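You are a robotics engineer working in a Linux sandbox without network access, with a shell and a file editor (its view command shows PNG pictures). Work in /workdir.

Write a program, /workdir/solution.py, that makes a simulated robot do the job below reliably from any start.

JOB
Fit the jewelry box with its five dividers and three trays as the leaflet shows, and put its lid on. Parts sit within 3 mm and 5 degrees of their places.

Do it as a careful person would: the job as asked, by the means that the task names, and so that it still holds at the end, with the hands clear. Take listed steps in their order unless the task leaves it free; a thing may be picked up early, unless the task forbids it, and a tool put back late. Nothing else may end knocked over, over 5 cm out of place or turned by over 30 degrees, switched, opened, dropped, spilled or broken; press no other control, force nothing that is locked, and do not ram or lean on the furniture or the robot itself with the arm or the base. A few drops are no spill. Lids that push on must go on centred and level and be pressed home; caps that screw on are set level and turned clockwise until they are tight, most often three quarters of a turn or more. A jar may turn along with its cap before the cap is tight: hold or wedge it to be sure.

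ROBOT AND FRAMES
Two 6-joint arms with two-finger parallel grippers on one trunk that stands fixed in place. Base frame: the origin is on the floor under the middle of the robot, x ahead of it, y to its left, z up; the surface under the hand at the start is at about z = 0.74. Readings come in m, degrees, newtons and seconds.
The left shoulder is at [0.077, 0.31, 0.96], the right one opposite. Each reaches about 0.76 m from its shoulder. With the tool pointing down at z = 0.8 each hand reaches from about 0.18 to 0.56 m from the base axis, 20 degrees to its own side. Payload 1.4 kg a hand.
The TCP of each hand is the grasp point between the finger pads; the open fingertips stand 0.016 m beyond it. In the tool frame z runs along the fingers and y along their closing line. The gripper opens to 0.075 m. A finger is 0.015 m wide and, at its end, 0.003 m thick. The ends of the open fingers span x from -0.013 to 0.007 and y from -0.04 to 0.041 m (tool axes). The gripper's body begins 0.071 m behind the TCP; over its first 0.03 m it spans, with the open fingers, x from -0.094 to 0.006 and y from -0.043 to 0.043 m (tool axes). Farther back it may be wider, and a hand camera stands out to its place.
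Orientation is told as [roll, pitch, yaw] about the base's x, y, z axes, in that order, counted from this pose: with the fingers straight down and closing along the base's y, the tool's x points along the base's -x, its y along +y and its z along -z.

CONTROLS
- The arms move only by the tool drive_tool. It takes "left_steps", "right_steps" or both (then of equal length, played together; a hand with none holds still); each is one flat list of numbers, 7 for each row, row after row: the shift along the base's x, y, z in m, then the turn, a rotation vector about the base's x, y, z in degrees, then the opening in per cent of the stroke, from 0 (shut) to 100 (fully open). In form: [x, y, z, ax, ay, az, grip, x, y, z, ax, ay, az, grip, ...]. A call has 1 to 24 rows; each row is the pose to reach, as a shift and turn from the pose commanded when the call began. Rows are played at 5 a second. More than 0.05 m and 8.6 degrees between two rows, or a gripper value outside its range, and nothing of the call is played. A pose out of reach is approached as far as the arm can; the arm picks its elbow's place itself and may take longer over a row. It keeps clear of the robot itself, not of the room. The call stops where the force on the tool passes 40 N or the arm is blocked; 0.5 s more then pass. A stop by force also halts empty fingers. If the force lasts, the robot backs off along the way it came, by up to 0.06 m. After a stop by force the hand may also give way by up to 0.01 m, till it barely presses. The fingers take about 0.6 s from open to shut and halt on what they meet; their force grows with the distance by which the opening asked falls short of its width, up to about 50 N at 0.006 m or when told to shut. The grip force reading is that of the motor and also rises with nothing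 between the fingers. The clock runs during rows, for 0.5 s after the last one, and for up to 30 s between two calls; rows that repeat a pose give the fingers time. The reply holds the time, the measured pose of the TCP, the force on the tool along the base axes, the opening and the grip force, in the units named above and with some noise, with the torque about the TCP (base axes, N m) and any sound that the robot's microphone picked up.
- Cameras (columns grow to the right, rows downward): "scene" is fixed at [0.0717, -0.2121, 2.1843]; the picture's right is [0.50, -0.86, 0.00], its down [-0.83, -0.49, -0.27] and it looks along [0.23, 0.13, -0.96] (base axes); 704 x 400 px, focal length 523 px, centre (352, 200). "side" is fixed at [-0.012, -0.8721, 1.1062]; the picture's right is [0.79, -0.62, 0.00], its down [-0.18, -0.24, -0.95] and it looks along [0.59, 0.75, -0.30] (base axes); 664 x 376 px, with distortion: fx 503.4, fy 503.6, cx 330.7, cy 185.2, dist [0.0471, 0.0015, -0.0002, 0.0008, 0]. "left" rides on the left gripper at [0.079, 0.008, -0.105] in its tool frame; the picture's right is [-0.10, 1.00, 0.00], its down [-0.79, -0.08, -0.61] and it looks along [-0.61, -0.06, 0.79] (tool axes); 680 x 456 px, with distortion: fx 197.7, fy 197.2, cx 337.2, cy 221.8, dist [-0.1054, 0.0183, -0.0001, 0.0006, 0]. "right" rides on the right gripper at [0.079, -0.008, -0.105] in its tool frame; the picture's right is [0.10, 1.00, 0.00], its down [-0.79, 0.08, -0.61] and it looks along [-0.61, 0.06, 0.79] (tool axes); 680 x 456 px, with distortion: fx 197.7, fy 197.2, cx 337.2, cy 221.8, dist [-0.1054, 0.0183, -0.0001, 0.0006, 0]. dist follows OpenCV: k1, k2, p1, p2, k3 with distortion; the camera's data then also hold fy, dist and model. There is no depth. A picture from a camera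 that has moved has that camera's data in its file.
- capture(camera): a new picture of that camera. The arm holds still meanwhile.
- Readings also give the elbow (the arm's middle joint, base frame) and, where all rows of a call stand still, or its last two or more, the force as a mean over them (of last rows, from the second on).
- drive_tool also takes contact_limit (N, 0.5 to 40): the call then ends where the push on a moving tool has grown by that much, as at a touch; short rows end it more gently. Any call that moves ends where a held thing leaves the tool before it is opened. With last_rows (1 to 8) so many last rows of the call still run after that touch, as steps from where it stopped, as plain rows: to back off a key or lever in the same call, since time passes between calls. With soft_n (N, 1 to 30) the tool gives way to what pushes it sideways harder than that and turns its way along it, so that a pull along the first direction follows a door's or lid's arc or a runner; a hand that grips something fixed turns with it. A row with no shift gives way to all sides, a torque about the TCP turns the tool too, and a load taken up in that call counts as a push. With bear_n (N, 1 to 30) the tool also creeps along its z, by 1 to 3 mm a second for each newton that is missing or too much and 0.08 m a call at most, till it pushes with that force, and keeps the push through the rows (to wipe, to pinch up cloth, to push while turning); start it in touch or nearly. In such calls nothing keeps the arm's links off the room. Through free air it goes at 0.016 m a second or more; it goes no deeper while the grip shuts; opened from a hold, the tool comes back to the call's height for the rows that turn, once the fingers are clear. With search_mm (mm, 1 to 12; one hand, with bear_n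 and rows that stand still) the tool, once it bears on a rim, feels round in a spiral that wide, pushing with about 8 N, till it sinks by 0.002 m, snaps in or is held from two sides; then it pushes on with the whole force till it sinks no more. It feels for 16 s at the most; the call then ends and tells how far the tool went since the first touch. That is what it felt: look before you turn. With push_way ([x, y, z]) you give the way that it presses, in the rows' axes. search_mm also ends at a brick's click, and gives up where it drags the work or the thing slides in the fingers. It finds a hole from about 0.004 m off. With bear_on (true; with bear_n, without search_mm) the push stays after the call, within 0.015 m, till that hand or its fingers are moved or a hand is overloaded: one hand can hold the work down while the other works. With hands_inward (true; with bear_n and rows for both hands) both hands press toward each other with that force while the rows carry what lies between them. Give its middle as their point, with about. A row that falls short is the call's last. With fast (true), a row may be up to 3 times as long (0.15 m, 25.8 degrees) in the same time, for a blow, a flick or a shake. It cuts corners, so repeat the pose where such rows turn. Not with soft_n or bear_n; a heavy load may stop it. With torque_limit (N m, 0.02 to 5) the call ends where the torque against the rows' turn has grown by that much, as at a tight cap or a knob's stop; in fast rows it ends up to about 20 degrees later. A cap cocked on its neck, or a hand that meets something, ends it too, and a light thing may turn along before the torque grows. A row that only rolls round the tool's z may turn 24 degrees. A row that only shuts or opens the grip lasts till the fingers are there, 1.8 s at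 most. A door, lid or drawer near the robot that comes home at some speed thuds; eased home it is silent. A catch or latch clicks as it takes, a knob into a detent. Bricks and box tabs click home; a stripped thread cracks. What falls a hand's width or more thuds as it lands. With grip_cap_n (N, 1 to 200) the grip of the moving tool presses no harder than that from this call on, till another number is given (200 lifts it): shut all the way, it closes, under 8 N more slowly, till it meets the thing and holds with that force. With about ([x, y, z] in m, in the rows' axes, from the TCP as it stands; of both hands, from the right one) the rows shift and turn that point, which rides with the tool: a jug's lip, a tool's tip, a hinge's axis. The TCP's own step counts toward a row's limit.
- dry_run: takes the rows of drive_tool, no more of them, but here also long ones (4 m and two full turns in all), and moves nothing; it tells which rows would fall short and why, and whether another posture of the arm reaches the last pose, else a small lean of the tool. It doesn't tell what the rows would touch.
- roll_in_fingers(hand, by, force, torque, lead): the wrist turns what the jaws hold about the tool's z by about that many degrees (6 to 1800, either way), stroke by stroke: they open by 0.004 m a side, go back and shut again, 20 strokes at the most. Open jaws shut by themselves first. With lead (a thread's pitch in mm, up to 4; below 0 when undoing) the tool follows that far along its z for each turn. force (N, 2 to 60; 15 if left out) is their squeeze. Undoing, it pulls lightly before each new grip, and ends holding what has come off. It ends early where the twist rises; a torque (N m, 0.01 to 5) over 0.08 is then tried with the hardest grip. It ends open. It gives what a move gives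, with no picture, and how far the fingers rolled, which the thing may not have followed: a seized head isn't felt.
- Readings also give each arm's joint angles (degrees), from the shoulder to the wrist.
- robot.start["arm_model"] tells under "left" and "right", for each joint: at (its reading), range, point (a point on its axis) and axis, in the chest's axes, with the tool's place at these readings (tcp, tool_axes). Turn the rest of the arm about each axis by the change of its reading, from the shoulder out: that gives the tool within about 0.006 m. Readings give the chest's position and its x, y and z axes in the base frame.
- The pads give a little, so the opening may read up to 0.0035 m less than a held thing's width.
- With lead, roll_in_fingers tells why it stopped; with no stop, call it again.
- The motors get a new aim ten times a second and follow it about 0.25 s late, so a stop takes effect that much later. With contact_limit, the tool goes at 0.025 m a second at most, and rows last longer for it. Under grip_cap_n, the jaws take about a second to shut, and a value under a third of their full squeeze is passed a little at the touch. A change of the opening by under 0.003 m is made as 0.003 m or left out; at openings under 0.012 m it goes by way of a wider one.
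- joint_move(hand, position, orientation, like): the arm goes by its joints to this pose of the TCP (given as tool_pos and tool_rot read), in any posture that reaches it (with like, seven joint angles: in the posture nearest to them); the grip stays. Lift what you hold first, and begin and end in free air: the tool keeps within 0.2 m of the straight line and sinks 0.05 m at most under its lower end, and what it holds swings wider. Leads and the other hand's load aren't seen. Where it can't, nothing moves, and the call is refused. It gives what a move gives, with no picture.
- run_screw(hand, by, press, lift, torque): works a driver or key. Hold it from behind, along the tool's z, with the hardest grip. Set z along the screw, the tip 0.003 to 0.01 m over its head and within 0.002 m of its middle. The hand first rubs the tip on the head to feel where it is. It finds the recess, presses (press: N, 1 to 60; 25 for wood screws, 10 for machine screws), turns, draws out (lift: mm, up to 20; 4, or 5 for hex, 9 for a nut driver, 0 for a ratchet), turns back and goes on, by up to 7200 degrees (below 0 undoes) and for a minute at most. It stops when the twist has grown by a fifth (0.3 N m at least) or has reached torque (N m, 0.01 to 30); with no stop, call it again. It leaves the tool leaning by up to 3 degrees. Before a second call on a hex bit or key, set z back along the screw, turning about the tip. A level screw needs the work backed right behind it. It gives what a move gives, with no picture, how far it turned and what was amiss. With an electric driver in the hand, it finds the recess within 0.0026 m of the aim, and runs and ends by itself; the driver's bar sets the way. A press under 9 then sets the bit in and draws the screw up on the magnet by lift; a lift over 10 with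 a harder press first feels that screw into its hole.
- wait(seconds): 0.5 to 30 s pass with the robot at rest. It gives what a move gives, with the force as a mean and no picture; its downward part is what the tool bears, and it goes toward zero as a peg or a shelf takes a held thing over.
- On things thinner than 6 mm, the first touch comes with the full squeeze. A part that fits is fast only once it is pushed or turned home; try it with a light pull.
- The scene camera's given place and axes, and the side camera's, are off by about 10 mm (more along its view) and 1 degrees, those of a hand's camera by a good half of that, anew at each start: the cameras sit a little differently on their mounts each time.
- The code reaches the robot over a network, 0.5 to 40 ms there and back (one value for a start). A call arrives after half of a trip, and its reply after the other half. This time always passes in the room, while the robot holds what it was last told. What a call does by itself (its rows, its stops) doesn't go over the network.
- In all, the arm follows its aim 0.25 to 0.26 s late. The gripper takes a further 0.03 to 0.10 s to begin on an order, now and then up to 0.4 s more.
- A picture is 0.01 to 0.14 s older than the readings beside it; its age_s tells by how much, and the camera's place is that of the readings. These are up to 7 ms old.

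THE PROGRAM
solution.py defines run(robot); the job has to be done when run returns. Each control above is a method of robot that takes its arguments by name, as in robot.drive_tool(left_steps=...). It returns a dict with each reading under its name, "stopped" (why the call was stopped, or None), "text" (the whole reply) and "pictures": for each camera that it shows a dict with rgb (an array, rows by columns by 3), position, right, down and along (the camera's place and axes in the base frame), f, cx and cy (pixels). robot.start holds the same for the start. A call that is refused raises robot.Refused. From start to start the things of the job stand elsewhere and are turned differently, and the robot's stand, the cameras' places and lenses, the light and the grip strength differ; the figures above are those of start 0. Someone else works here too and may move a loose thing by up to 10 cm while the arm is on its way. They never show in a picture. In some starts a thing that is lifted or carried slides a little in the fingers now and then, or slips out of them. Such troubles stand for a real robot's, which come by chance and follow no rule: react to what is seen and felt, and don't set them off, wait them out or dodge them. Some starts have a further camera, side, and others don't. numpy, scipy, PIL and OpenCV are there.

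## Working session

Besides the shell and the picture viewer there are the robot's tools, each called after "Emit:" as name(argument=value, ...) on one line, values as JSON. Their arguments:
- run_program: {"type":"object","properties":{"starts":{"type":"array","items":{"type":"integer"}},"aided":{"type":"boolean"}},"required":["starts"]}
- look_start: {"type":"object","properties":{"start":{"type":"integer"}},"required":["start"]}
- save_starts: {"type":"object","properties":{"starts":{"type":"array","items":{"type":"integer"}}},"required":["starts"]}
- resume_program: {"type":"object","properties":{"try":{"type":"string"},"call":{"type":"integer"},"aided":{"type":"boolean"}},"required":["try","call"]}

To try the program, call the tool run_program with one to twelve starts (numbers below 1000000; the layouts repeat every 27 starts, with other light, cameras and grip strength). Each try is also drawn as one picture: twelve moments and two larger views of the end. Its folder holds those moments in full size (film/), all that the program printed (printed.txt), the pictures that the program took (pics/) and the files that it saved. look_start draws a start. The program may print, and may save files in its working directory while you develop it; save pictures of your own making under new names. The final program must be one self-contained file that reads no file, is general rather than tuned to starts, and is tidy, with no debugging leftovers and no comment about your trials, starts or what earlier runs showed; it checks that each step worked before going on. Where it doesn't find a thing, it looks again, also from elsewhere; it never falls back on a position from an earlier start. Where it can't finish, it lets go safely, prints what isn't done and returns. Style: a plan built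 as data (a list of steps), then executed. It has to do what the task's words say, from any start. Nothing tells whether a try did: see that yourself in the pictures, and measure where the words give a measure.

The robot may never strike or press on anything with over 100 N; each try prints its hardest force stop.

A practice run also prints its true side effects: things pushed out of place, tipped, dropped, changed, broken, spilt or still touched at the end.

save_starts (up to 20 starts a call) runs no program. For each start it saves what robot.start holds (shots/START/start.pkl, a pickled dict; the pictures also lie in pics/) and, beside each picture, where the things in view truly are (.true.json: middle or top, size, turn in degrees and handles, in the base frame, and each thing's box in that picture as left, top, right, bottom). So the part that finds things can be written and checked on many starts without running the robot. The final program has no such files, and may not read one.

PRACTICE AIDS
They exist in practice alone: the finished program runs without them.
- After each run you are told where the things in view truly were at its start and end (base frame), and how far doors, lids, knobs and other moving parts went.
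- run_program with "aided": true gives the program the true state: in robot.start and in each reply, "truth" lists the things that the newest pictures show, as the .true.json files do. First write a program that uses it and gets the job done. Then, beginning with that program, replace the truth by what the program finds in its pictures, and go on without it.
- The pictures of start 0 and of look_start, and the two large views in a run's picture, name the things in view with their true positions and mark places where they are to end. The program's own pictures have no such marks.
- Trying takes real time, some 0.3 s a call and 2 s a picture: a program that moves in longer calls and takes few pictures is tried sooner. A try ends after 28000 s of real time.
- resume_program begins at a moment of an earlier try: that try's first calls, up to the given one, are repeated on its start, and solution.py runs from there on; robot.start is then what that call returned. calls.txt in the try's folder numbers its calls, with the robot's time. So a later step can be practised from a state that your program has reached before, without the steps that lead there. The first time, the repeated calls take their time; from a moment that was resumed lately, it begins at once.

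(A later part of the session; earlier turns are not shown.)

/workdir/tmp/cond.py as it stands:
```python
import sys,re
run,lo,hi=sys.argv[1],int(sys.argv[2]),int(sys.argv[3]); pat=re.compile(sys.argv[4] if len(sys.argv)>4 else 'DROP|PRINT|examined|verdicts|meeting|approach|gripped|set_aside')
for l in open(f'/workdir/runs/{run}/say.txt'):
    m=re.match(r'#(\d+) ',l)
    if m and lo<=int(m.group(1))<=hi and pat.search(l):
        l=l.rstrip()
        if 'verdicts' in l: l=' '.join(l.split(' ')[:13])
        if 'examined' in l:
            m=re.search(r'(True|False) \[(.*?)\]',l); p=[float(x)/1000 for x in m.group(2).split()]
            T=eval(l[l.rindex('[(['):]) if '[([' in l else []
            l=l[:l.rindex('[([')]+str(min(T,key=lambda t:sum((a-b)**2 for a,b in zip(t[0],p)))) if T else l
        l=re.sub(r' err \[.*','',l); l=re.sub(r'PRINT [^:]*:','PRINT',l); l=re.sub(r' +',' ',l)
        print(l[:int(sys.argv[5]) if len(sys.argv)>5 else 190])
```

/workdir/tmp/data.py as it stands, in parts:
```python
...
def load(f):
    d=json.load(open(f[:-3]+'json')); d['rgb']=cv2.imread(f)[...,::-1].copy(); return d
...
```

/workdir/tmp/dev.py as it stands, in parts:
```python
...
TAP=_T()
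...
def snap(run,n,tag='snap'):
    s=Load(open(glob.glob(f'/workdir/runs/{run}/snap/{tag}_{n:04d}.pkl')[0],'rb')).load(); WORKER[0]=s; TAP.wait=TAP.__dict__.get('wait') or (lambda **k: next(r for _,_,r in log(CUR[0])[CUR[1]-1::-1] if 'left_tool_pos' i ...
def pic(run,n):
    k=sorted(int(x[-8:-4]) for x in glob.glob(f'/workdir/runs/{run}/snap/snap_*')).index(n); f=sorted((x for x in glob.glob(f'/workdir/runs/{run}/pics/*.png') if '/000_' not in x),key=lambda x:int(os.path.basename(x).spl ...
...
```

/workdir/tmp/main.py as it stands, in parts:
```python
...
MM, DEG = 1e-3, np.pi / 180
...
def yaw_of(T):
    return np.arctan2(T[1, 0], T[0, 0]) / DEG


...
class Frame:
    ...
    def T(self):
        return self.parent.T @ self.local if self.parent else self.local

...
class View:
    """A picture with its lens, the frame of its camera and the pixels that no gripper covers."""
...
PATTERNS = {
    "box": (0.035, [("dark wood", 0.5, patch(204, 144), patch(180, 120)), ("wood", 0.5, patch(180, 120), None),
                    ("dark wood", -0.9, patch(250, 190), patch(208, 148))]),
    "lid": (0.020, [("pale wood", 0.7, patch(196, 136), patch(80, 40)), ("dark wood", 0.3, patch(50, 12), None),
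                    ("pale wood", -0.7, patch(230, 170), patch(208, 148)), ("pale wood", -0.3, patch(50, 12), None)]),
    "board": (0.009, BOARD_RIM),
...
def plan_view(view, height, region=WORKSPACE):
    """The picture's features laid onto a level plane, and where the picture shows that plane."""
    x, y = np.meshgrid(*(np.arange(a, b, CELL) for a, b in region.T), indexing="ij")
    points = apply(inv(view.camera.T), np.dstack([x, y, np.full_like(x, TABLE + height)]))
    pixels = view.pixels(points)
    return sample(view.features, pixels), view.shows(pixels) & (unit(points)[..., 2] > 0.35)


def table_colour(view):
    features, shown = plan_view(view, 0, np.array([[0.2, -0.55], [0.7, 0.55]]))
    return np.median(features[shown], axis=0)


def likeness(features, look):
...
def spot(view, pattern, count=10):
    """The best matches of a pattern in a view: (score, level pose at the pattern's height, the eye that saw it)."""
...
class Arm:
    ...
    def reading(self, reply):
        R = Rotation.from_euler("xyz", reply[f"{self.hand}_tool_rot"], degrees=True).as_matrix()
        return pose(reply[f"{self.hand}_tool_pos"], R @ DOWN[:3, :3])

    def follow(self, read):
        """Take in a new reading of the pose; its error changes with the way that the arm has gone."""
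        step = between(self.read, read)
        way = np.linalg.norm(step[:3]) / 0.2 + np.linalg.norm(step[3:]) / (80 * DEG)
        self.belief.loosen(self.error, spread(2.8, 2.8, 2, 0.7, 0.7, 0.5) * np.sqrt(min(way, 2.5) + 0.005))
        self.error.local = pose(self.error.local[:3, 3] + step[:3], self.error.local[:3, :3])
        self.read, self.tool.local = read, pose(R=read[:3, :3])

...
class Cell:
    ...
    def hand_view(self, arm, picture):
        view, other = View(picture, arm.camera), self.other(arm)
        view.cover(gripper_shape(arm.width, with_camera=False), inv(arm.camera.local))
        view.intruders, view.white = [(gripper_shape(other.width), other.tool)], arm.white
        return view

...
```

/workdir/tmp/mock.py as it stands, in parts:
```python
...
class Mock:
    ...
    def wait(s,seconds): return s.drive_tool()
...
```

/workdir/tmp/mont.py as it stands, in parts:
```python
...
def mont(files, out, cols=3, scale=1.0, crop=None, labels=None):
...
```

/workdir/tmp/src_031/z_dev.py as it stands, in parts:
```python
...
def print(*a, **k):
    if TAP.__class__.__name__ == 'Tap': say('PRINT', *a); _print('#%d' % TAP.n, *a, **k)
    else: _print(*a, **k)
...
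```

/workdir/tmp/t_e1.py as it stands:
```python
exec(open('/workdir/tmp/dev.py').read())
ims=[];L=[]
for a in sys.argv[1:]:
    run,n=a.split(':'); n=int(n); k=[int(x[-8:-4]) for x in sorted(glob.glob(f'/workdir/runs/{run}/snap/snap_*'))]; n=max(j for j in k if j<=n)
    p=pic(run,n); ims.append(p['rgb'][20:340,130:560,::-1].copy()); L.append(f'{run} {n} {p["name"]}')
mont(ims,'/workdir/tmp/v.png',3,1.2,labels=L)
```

```bash
cd /workdir; python tmp/cond.py 034_start132 1900 2060 'DROP|PRINT|examined|verdicts|meeting|approach|gripped|set_aside|hold|watch' 165 | head -16; echo; python tmp/cond.py 034_start140 598 950 'DROP|PRINT|examined|meeting|approach|gripped|set_aside|hold|watch' 150 | head -24; python tmp/t_e1.py 034_start132:1940 034_start132:1975 034_start132:2000 034_start140:649 034_start140:683 034_start140:946
```

```text
#1903 watch R:box 0.91/502/s1 L:box 0.95/418/s0 R:short 1.00/69/s0 L:short 0.92/26/s0 rel [ 0.1 -0.1 0.3 0.3 -0.2 0. ] ERR [ 0.1 -0.1 0.1]
#1903 PRINT no grasp reaches the short
#1918 verdicts 36 2 81/0.84(r-66 p0 z756) 80/0.84(r-66 p0 z756) 78/0.84(r-65 p0 z756)
#1920 examined short at [420. 322.5] True [423.7 325.4 756.8] tilt 65 ['L:short 0.78/193/s0'] ERR [-0.8 -2.7 -0.4] ([0.42, 0.331, 0.757], 64)
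#1920 approach short left pitch 65 roll 0 w 27.6 cost 0.0 [436. 323. 751.1] 79
#1938 gripped w 5.0 miss [-0.3 2.5 3. -0.2 0. 0.2]
#1942 hold [ 0.3 -0.7 -4. -0.4 -0. -0. ] w 5.0
#1950 watch L:short 0.99/38/s0 L:box 0.91/437/s2 R:box 0.89/459/s0 R:short 0.98/54/s11 rel [-3.3 -9. 82.6 1.1 -0.5 0.2] ERR [-0.6 -0.4 -0.6]
#1960 watch L:short 0.96/36/s0 R:box 0.87/368/s0 L:box 0.88/333/s3 R:short 0.98/90/s0 rel [ 0.1 -2.5 58.7 -0.4 0.7 0.1] ERR [ 0.3 -0.6 -0.5]
#1963 watch L:short 1.00/34/s0 R:box 0.86/361/s0 L:box 0.88/342/s0 R:short 0.98/90/s0 rel [ 0.1 -2.5 58.8 -0.4 0.9 0.1] ERR [ 0.2 -0.6 -0.4]
#1979 watch L:short 1.00/33/s0 R:box 0.87/370/s0 L:box 0.90/319/s4 R:short 0.96/95/s0 rel [ 2.8 2.7 53.1 0.6 -0.4 0.2] ERR [-0.3 0.2 -0.1]
#1990 watch L:short 0.99/34/s0 R:box 0.87/367/s1 L:box 0.88/340/s2 R:short 0.98/94/s0 rel [-1.2 -2.7 59.8 -0.6 0.4 -0.3] ERR [-0.2 0.2 -0.4]
#1994 watch L:short 0.99/69/s0 R:box 0.87/363/s0 L:box 0.90/349/s0 R:short 0.98/90/s0 rel [-1. -2.1 57.7 -0.3 0.5 -0.3] ERR [ 0.1 -0.2 -0.5]
#2009 watch L:short 0.92/97/s0 R:box 0.88/369/s0 L:box 0.89/320/s2 R:short 0.96/94/s0 rel [ 1.2 2.4 53.7 0.2 -0.4 0.1] ERR [ 0.1 0.2 -0.5]
#2019 watch L:short 0.94/94/s0 R:box 0.89/370/s0 L:box 0.90/337/s2 R:short 0.98/96/s0 rel [-2. -1.3 60. -0.2 0.5 0.1] ERR [ 0.1 -0.4 -0.2]
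#2024 watch L:short 0.90/94/s0 R:box 0.85/369/s0 L:box 0.90/340/s1 R:short 0.97/91/s0 rel [-1.1 -0.7 57. 0.1 0.2 0. ] ERR [-0.1 0. -0.2]

#601 watch R:box 0.93/501/s4 L:box 0.92/480/s0 R:short 1.00/71/s0 L:short 0.73/49/s0 rel [-0.1 0.1 0.6 -0.3 -0.3 -0. ] ERR [-0.3 -0.8 0.4]
#601 PRINT no grasp reaches the short
#619 examined short at [460. 180.] True [454.6 184.7 743.2] tilt 89 ['L:short 1.00/115/s0'] ERR [-0.5 0.1 -0.6] ([0.453, 0.181, 0.743], 90)
#619 PRINT no grasp reaches the short
#632 examined short at [460. 180.] True [454.7 185.5 743.7] tilt 90 ['L:short 1.00/95/s0'] ERR [-0.3 0. -0.2] ([0.453, 0.181, 0.743], 90)
#632 approach short left pitch 90 roll -9 w 27.6 cost 4.5 [450.8 198.7 743.6] 17
#651 PRINT the fingers missed the short
#666 examined short at [452.5 200. ] True [447.4 204.6 743.4] tilt 90 ['L:short 1.00/106/s0'] ERR [ 0.4 0.3 -0.4] ([0.445, 0.202, 0.743], 90)
#666 approach short left pitch 90 roll -9 w 27.6 cost 6.6 [447.5 218.4 743.3] -0
#685 PRINT the fingers missed the short
#700 examined short at [450. 207.5] True [446.2 212.4 745.9] tilt 94 ['L:short 1.00/93/s0'] ERR [-0.6 -0.3 2.1] ([0.445, 0.21, 0.743], 90)
#700 approach short left pitch 94 roll -9 w 28.0 cost 7.4 [446.5 226.1 746.9] -1
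#720 PRINT the fingers missed the short
#735 examined short at [450. 215.] True [446.2 221.1 743.3] tilt 93 ['L:short 0.99/98/s0'] ERR [ 0.2 0. -0.4] ([0.445, 0.218, 0.743], 90)
#735 approach short left pitch 93 roll -3 w 27.9 cost 10.6 [446.6 234.9 744. ] -1
#756 PRINT the fingers missed the short
#771 examined short at [452.5 227.5] True [448.8 231.4 743.7] tilt 95 ['L:short 1.00/98/s0'] ERR [-0.6 0.1 -0.1] ([0.448, 0.229, 0.743], 90)
#771 approach short left pitch 95 roll 0 w 28.0 cost 1.9 [449.3 245.1 744.8] -2
#786 PRINT the fingers did not get round the short
#801 examined short at [452.5 227.5] True [448.6 232.3 744. ] tilt 91 ['L:short 1.00/105/s0'] ERR [-0.3 -0.1 0.2] ([0.448, 0.229, 0.743], 90)
#801 approach short left pitch 91 roll -9 w 27.7 cost 7.8 [449.3 246.1 744.3] -3
#820 PRINT the fingers missed the short
#835 examined short at [452.5 237.5] True [449. 242.7 743.9] tilt 94 ['L:short 1.00/95/s0'] ERR [-0. -0. 0.1] ([0.448, 0.24, 0.743], 90)
#835 approach short left pitch 93 roll 9 w 28.0 cost 11.5 [449.7 256.5 744.9] -3
```

View /workdir/tmp/v.png

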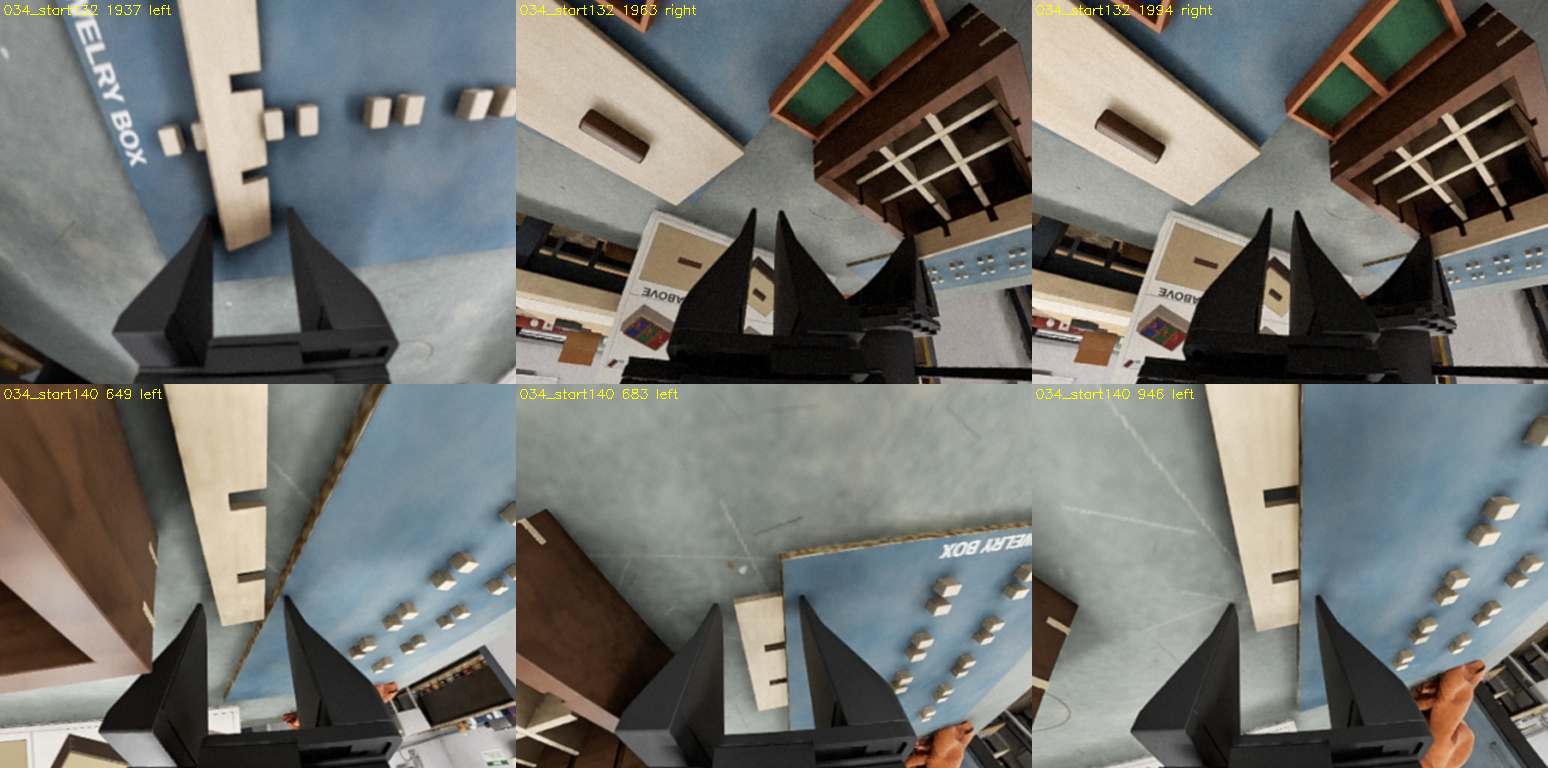

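```bash
cd /workdir; python tmp/cond.py 034_start135 163 360 'DROP|PRINT|examined|verdicts|meeting|approach|gripped|set_aside|hold|watch' 175 | head -24; python tmp/cond.py 034_start135 313 360 'PRINT|examined|look|approach' 175 | tail -8; python tmp/cond.py 034_start134 1008 1120 'PRINT|examined|approach|gripped|hold|watch' 150
```

```text
#163 PRINT dropped on purpose
#178 verdicts 168 2 -119/0.13(r134 p49 z802) -125/0.25(r-151 p35 z803) -131/0.18(r-29 p51 z789)
#178 examined long at [552.5 -22.5] False [426.8 69.5 787.8] tilt 0 ['R:green 0.93/261/s1'] ERR [-16.1 -10. -1.5] ([0.434, 0.051, 0.789], 67)
#184 verdicts 36 2 -83/0.22(r156 p-18 z785) -88/0.18(r87 p-13 z772) -88/0.23(r58 p-13 z777)
#184 examined long at [425. 230.] False [426.8 69.5 787.8] tilt 0 ['L:short 0.98/157/s0'] ERR [-14. -9.5 -1.7] ([0.434, 0.051, 0.789], 67)
#190 verdicts 168 2 -89/0.09(r95 p-12 z764) -106/0.17(r-121 p9 z817) -154/0.16(r-123 p-2 z793)
#190 examined long at [472.5 197.5] False [426.8 69.5 787.8] tilt 0 ['L:short 1.00/160/s0'] ERR [-13.7 -9.3 -1.8] ([0.434, 0.051, 0.789], 67)
#196 verdicts 36 2 -109/0.04(r94 p-12 z762) -145/0.05(r151 p-1 z742) -171/0.09(r-85 p-11 z771)
#196 examined long at [447.5 212.5] False [426.8 69.5 787.8] tilt 0 ['L:short 1.00/168/s0'] ERR [-13.6 -9.1 -1.9] ([0.434, 0.051, 0.789], 67)
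#196 PRINT no long was found
#208 verdicts 168 2 -99/0.10(r-107 p-40 z854) -114/0.13(r179 p-10 z807) -131/0.07(r147 p-38 z834)
#208 examined long at [512.5 110. ] False [426.8 69.5 787.8] tilt 0 ['L:box 0.90/403/s4'] ERR [-13.7 -9.4 -1.9] ([0.434, 0.051, 0.789], 67)
#214 verdicts 168 2 -63/0.07(r72 p-34 z849) -106/0.08(r-86 p44 z831) -128/0.10(r-82 p-31 z856)
#214 examined long at [587.5 75. ] False [426.8 69.5 787.8] tilt 0 ['L:box 1.00/94/s2'] ERR [-13.8 -9.4 -1.9] ([0.434, 0.051, 0.789], 67)
#214 PRINT no long was found
#227 verdicts 168 2 -26/0.28(r32 p40 z818) -32/0.38(r88 p-8 z762) -54/0.25(r92 p-13 z783)
#227 examined long at [462.5 -27.5] False [426.8 69.5 787.8] tilt 0 ['R:box 0.95/390/s0'] ERR [-14.1 -9.2 -1.9] ([0.434, 0.051, 0.789], 67)
#234 verdicts 168 2 -84/0.29(r163 p-23 z783) -96/0.18(r169 p51 z821) -119/0.26(r-55 p7 z788)
#234 examined long at [362.5 95. ] False [426.8 69.5 787.8] tilt 0 ['L:box 0.89/363/s1'] ERR [-14.1 -8.9 -1.9] ([0.434, 0.051, 0.789], 67)
#234 PRINT no long was found
#245 verdicts 168 2 -1/0.70(r-66 p33 z788) -34/0.04(r-117 p2 z747) -45/0.34(r94 p1 z747)
#245 examined long at [485. 52.5] False [426.8 69.5 787.8] tilt 0 ['L:box 0.90/466/s3'] ERR [-13.3 -8.9 -1.9] ([0.434, 0.051, 0.789], 67)
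#253 verdicts 168 2 -106/0.12(r133 p49 z799) -149/0.18(r80 p-35 z809) -158/0.15(r-93 p-38 z807)
#253 examined long at [557.5 -32.5] False [426.8 69.5 787.8] tilt 0 ['R:green 0.99/300/s2'] ERR [-15.3 -9.3 -2. ] ([0.434, 0.051, 0.789], 67)
#333 look L:box 0.83/440/s3
#335 look L:long 0.77/267/s0
#335 examined long at [425. 97.5] True [432.2 92.3 802.9] tilt 69 ['L:long 0.77/267/s0'] ERR [-38.7 -9.1 13. ] ([0.434, 0.051, 0.789], 67)
#335 approach long right pitch 68 roll 0 w 27.8 cost 1.7 [444.6 95.8 798. ] 97
#340 look R:long 0.59/136/s4>0.63/135/s4 R:box 0.98/189/s4
#343 look R:long 0.67/185/s11>0.70/174/s3 R:box 1.00/167/s2
#354 look R:long 0.73/189/s1 R:box 1.00/147/s1
#356 PRINT the fingers missed the long
#1008 PRINT dropped on purpose
#1023 examined lid at [ 607.5 -222.5] True [ 602.1 -221.7 766.1] tilt 1 ['R:lid 0.96/249/s0'] ERR [ 1.7 -0.2 -0.4] ([0.606, -0.218, 0.766], 0)
#1023 approach lid right pitch 15 roll 0 w 14.0 cost 0.0 [ 602. -221.5 749.1] 9
#1026 PRINT the lid is not where it was
#1040 examined lid at [ 595. -140.] True [ 593.2 -135.8 765.6] tilt 0 ['R:lid 1.00/234/s0'] ERR [-0.2 -0.2 -1. ] ([0.596, -0.134, 0.766], 0)
#1040 approach lid right pitch 20 roll 0 w 14.0 cost 0.3 [ 593.2 -135.8 748.6] 9
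#1059 gripped w 13.7 miss [ 1. -0.7 1.5 0.2 0. 0.2]
#1063 hold [-1.1 0.1 -1.3 -0.2 -0. -0.2] w 13.7
#1070 watch R:lid 0.92/240/s0 L:box 0.94/280/s0 L:lid 0.94/300/s11 rel [ 6.3 11. 22.9 3. -0.4 -0.8] ERR [-2.3 -2.9 1.8]
#1078 watch R:lid 0.93/202/s0 L:box 0.87/226/s0 L:lid 0.96/267/s7 rel [ 3.7 1.7 14.9 0.3 -0.5 0.2] ERR [-1.7 -2.6 1.9]
#1086 watch R:lid 0.94/242/s0 L:box 0.97/156/s0 L:lid 0.98/319/s1 rel [ 0.4 1.4 9.1 0.2 0.2 -0.1] ERR [-1. -1.1 1.1]
#1099 watch R:lid 0.93/196/s0 L:box 0.97/154/s0 L:lid 0.99/222/s2 rel [ 0. -0.9 1.2 -0. 0.1 -0. ] ERR [-0.9 -1.1 1.2]
#1105 watch R:lid 0.93/195/s0 L:box 0.97/154/s0 L:lid 1.00/265/s0 rel [-0.5 -0.1 0.7 0. -0. -0.1] ERR [-0.5 -0.1 0.7]
#1112 watch L:lid 0.77/311/s3 L:box 0.96/152/s0 R:box 0.88/196/s16 R:lid 0.62/252/s28>0.92/196/s6 rel [ 1. 0.1 0.7 0.7 2. -0. ] ERR [ 1.6 -0.1 0.7]
#1112 PRINT the lid does not sit in its place
```

```bash
cd /workdir; cat > tmp/t_slip.py <<'EOF'
import pickle,glob,numpy as np
for f in sorted(glob.glob('/workdir/runs/0[1-9]*/log.pkl')):
    try: L=pickle.load(open(f,'rb'))
    except Exception: continue
    g={}
    for i,(n,k,x) in enumerate(L):
        if n!='drive_tool': continue
        for h in('left','right'):
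            s=k.get(h+'_steps')
            if s and s[-1]==0 and x[h+'_grasp_force']>20 and h not in g: g[h]=(x['time_s'],np.array(x[h+'_tool_pos']),x[h+'_gripper_width'],i)
            if s and s[-1]>0: g.pop(h,None)
            if x.get('stopped') and 'left the tool' in x['stopped'] and f'({h} hand' in x['stopped'] and h in g:
                t,p,w,j=g.pop(h); q=np.array(x[h+'_tool_pos'])
                print(f.split('/')[-2],i,h,'w%.0f'%(w*1000),'dt %.1f'%(x['time_s']-t),'calls',i-j,'dxy %.0f dz %.0f'%(np.hypot(*(q-p)[:2])*1000,(q-p)[2]*1000),x['stopped'][11:17])
EOF
python tmp/t_slip.py
```

```text
016_start5 617 right w14 dt 50.0 calls 25 dxy 214 dz 142 row 24
017_start1 675 right w60 dt 2.0 calls 1 dxy 3 dz 52 row 4 
018_start1 694 left w3 dt 109.7 calls 84 dxy 355 dz 128 row 17
018_start25 670 right w14 dt 3.3 calls 2 dxy 63 dz 63 row 5 
020_start1 193 left w5 dt 3.1 calls 2 dxy 6 dz 73 row 4 
020_start1 665 right w60 dt 12.8 calls 7 dxy 108 dz 82 row 4 
021_start1 325 left w5 dt 8.3 calls 7 dxy 168 dz 75 row 10
021_start1 776 right w60 dt 13.1 calls 9 dxy 116 dz 79 row 4 
029_start106 754 right w14 dt 8.9 calls 8 dxy 105 dz 77 row 7 
030_start112 661 left w5 dt 2.9 calls 2 dxy 2 dz 73 row 4 
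030_start114 70 left w5 dt 10.0 calls 8 dxy 25 dz 75 row 5 
030_start114 926 right w6 dt 454.4 calls 408 dxy 119 dz -46 row 11
030_start114 1226 right w5 dt 308.1 calls 275 dxy 315 dz 189 row 9 
031_start113 358 left w5 dt 3.0 calls 2 dxy 5 dz 70 row 4 
031_start113 942 left w5 dt 226.1 calls 44 dxy 8 dz 147 row 22
031_start114 703 right w6 dt 135.9 calls 117 dxy 301 dz 16 row 5 
032_start120 236 left w5 dt 6.6 calls 7 dxy 52 dz 80 row 4 
032_start125 452 left w5 dt 2.8 calls 2 dxy 0 dz 73 row 4 
034_start132 132 left w26 dt 1.3 calls 1 dxy 0 dz 12 row 4 
034_start133 266 left w5 dt 39.1 calls 44 dxy 331 dz 31 row 1 
```

```bash
cd /workdir; cat > tmp/t_sp.py <<'EOF'
exec(open('/workdir/tmp/dev.py').read())
run,name=sys.argv[1],sys.argv[2]; ims=[]
for n in map(int,sys.argv[3:]):
    s=snap(run,n); p=pic(run,n)
    if p['name']=='scene': v=View(p,s.scene); v.white=table_colour(v)
    else:
        a=s.arms[p['name']=='right']; a.follow(a.reading(TAP.wait())); v=s.hand_view(a,p)
    f=spot(v,PATTERNS[name]); print(n,p['name'],[('%.2f'%sc,(T[:2,3]/MM).round().tolist(),round(yaw_of(T))) for sc,T,_ in f[:7]])
    feat,sh=plan_view(v,PATTERNS[name][0]); x=feat-v.white
    im=np.dstack([likeness(x,'lath'),likeness(x,'pale wood'),(x[...,0]/4+.5).clip(0,1)])*sh[...,None]
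    ims.append((im[20:200,220:420][::-1,::-1]*255).astype(np.uint8))
mont(ims,'/workdir/tmp/v.png',3,2.4)
EOF
ls runs/034_start135/snap | grep snap_01[6-7] | tr '\n' ' '; python tmp/t_sp.py 034_start135 long 168 172
```

```text
snap_0167.pkl snap_0170.pkl snap_0173.pkl snap_0178.pkl Traceback (most recent call last):
  File "/workdir/tmp/t_sp.py", line 4, in <module>
    s=snap(run,n); p=pic(run,n)
  File "<string>", line 10, in snap
IndexError: list index out of range
```

```bash
cd /workdir; python tmp/t_sp.py 034_start135 long 167 170 173
```

```text
167 scene [('0.66', [428.0, 23.0], 76), ('0.46', [728.0, 98.0], 92), ('0.45', [720.0, -45.0], 88), ('0.41', [512.0, 350.0], 83), ('0.41', [412.0, 308.0], 84), ('0.39', [460.0, 302.0], 84), ('0.34', [662.0, 230.0], 145)]
170 left [('0.56', [438.0, 55.0], 83), ('0.53', [558.0, -30.0], 144), ('0.42', [815.0, 185.0], 1), ('0.42', [508.0, 342.0], 84), ('0.39', [422.0, 230.0], 64), ('0.34', [445.0, 213.0], 44), ('0.33', [462.0, 348.0], 83)]
173 left [('0.78', [778.0, -73.0], 153), ('0.56', [412.0, -45.0], 76), ('0.45', [778.0, -248.0], 143), ('0.42', [708.0, -110.0], 90), ('0.39', [832.0, 192.0], 1), ('0.35', [458.0, 73.0], 64), ('0.34', [702.0, 45.0], 91)]
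```

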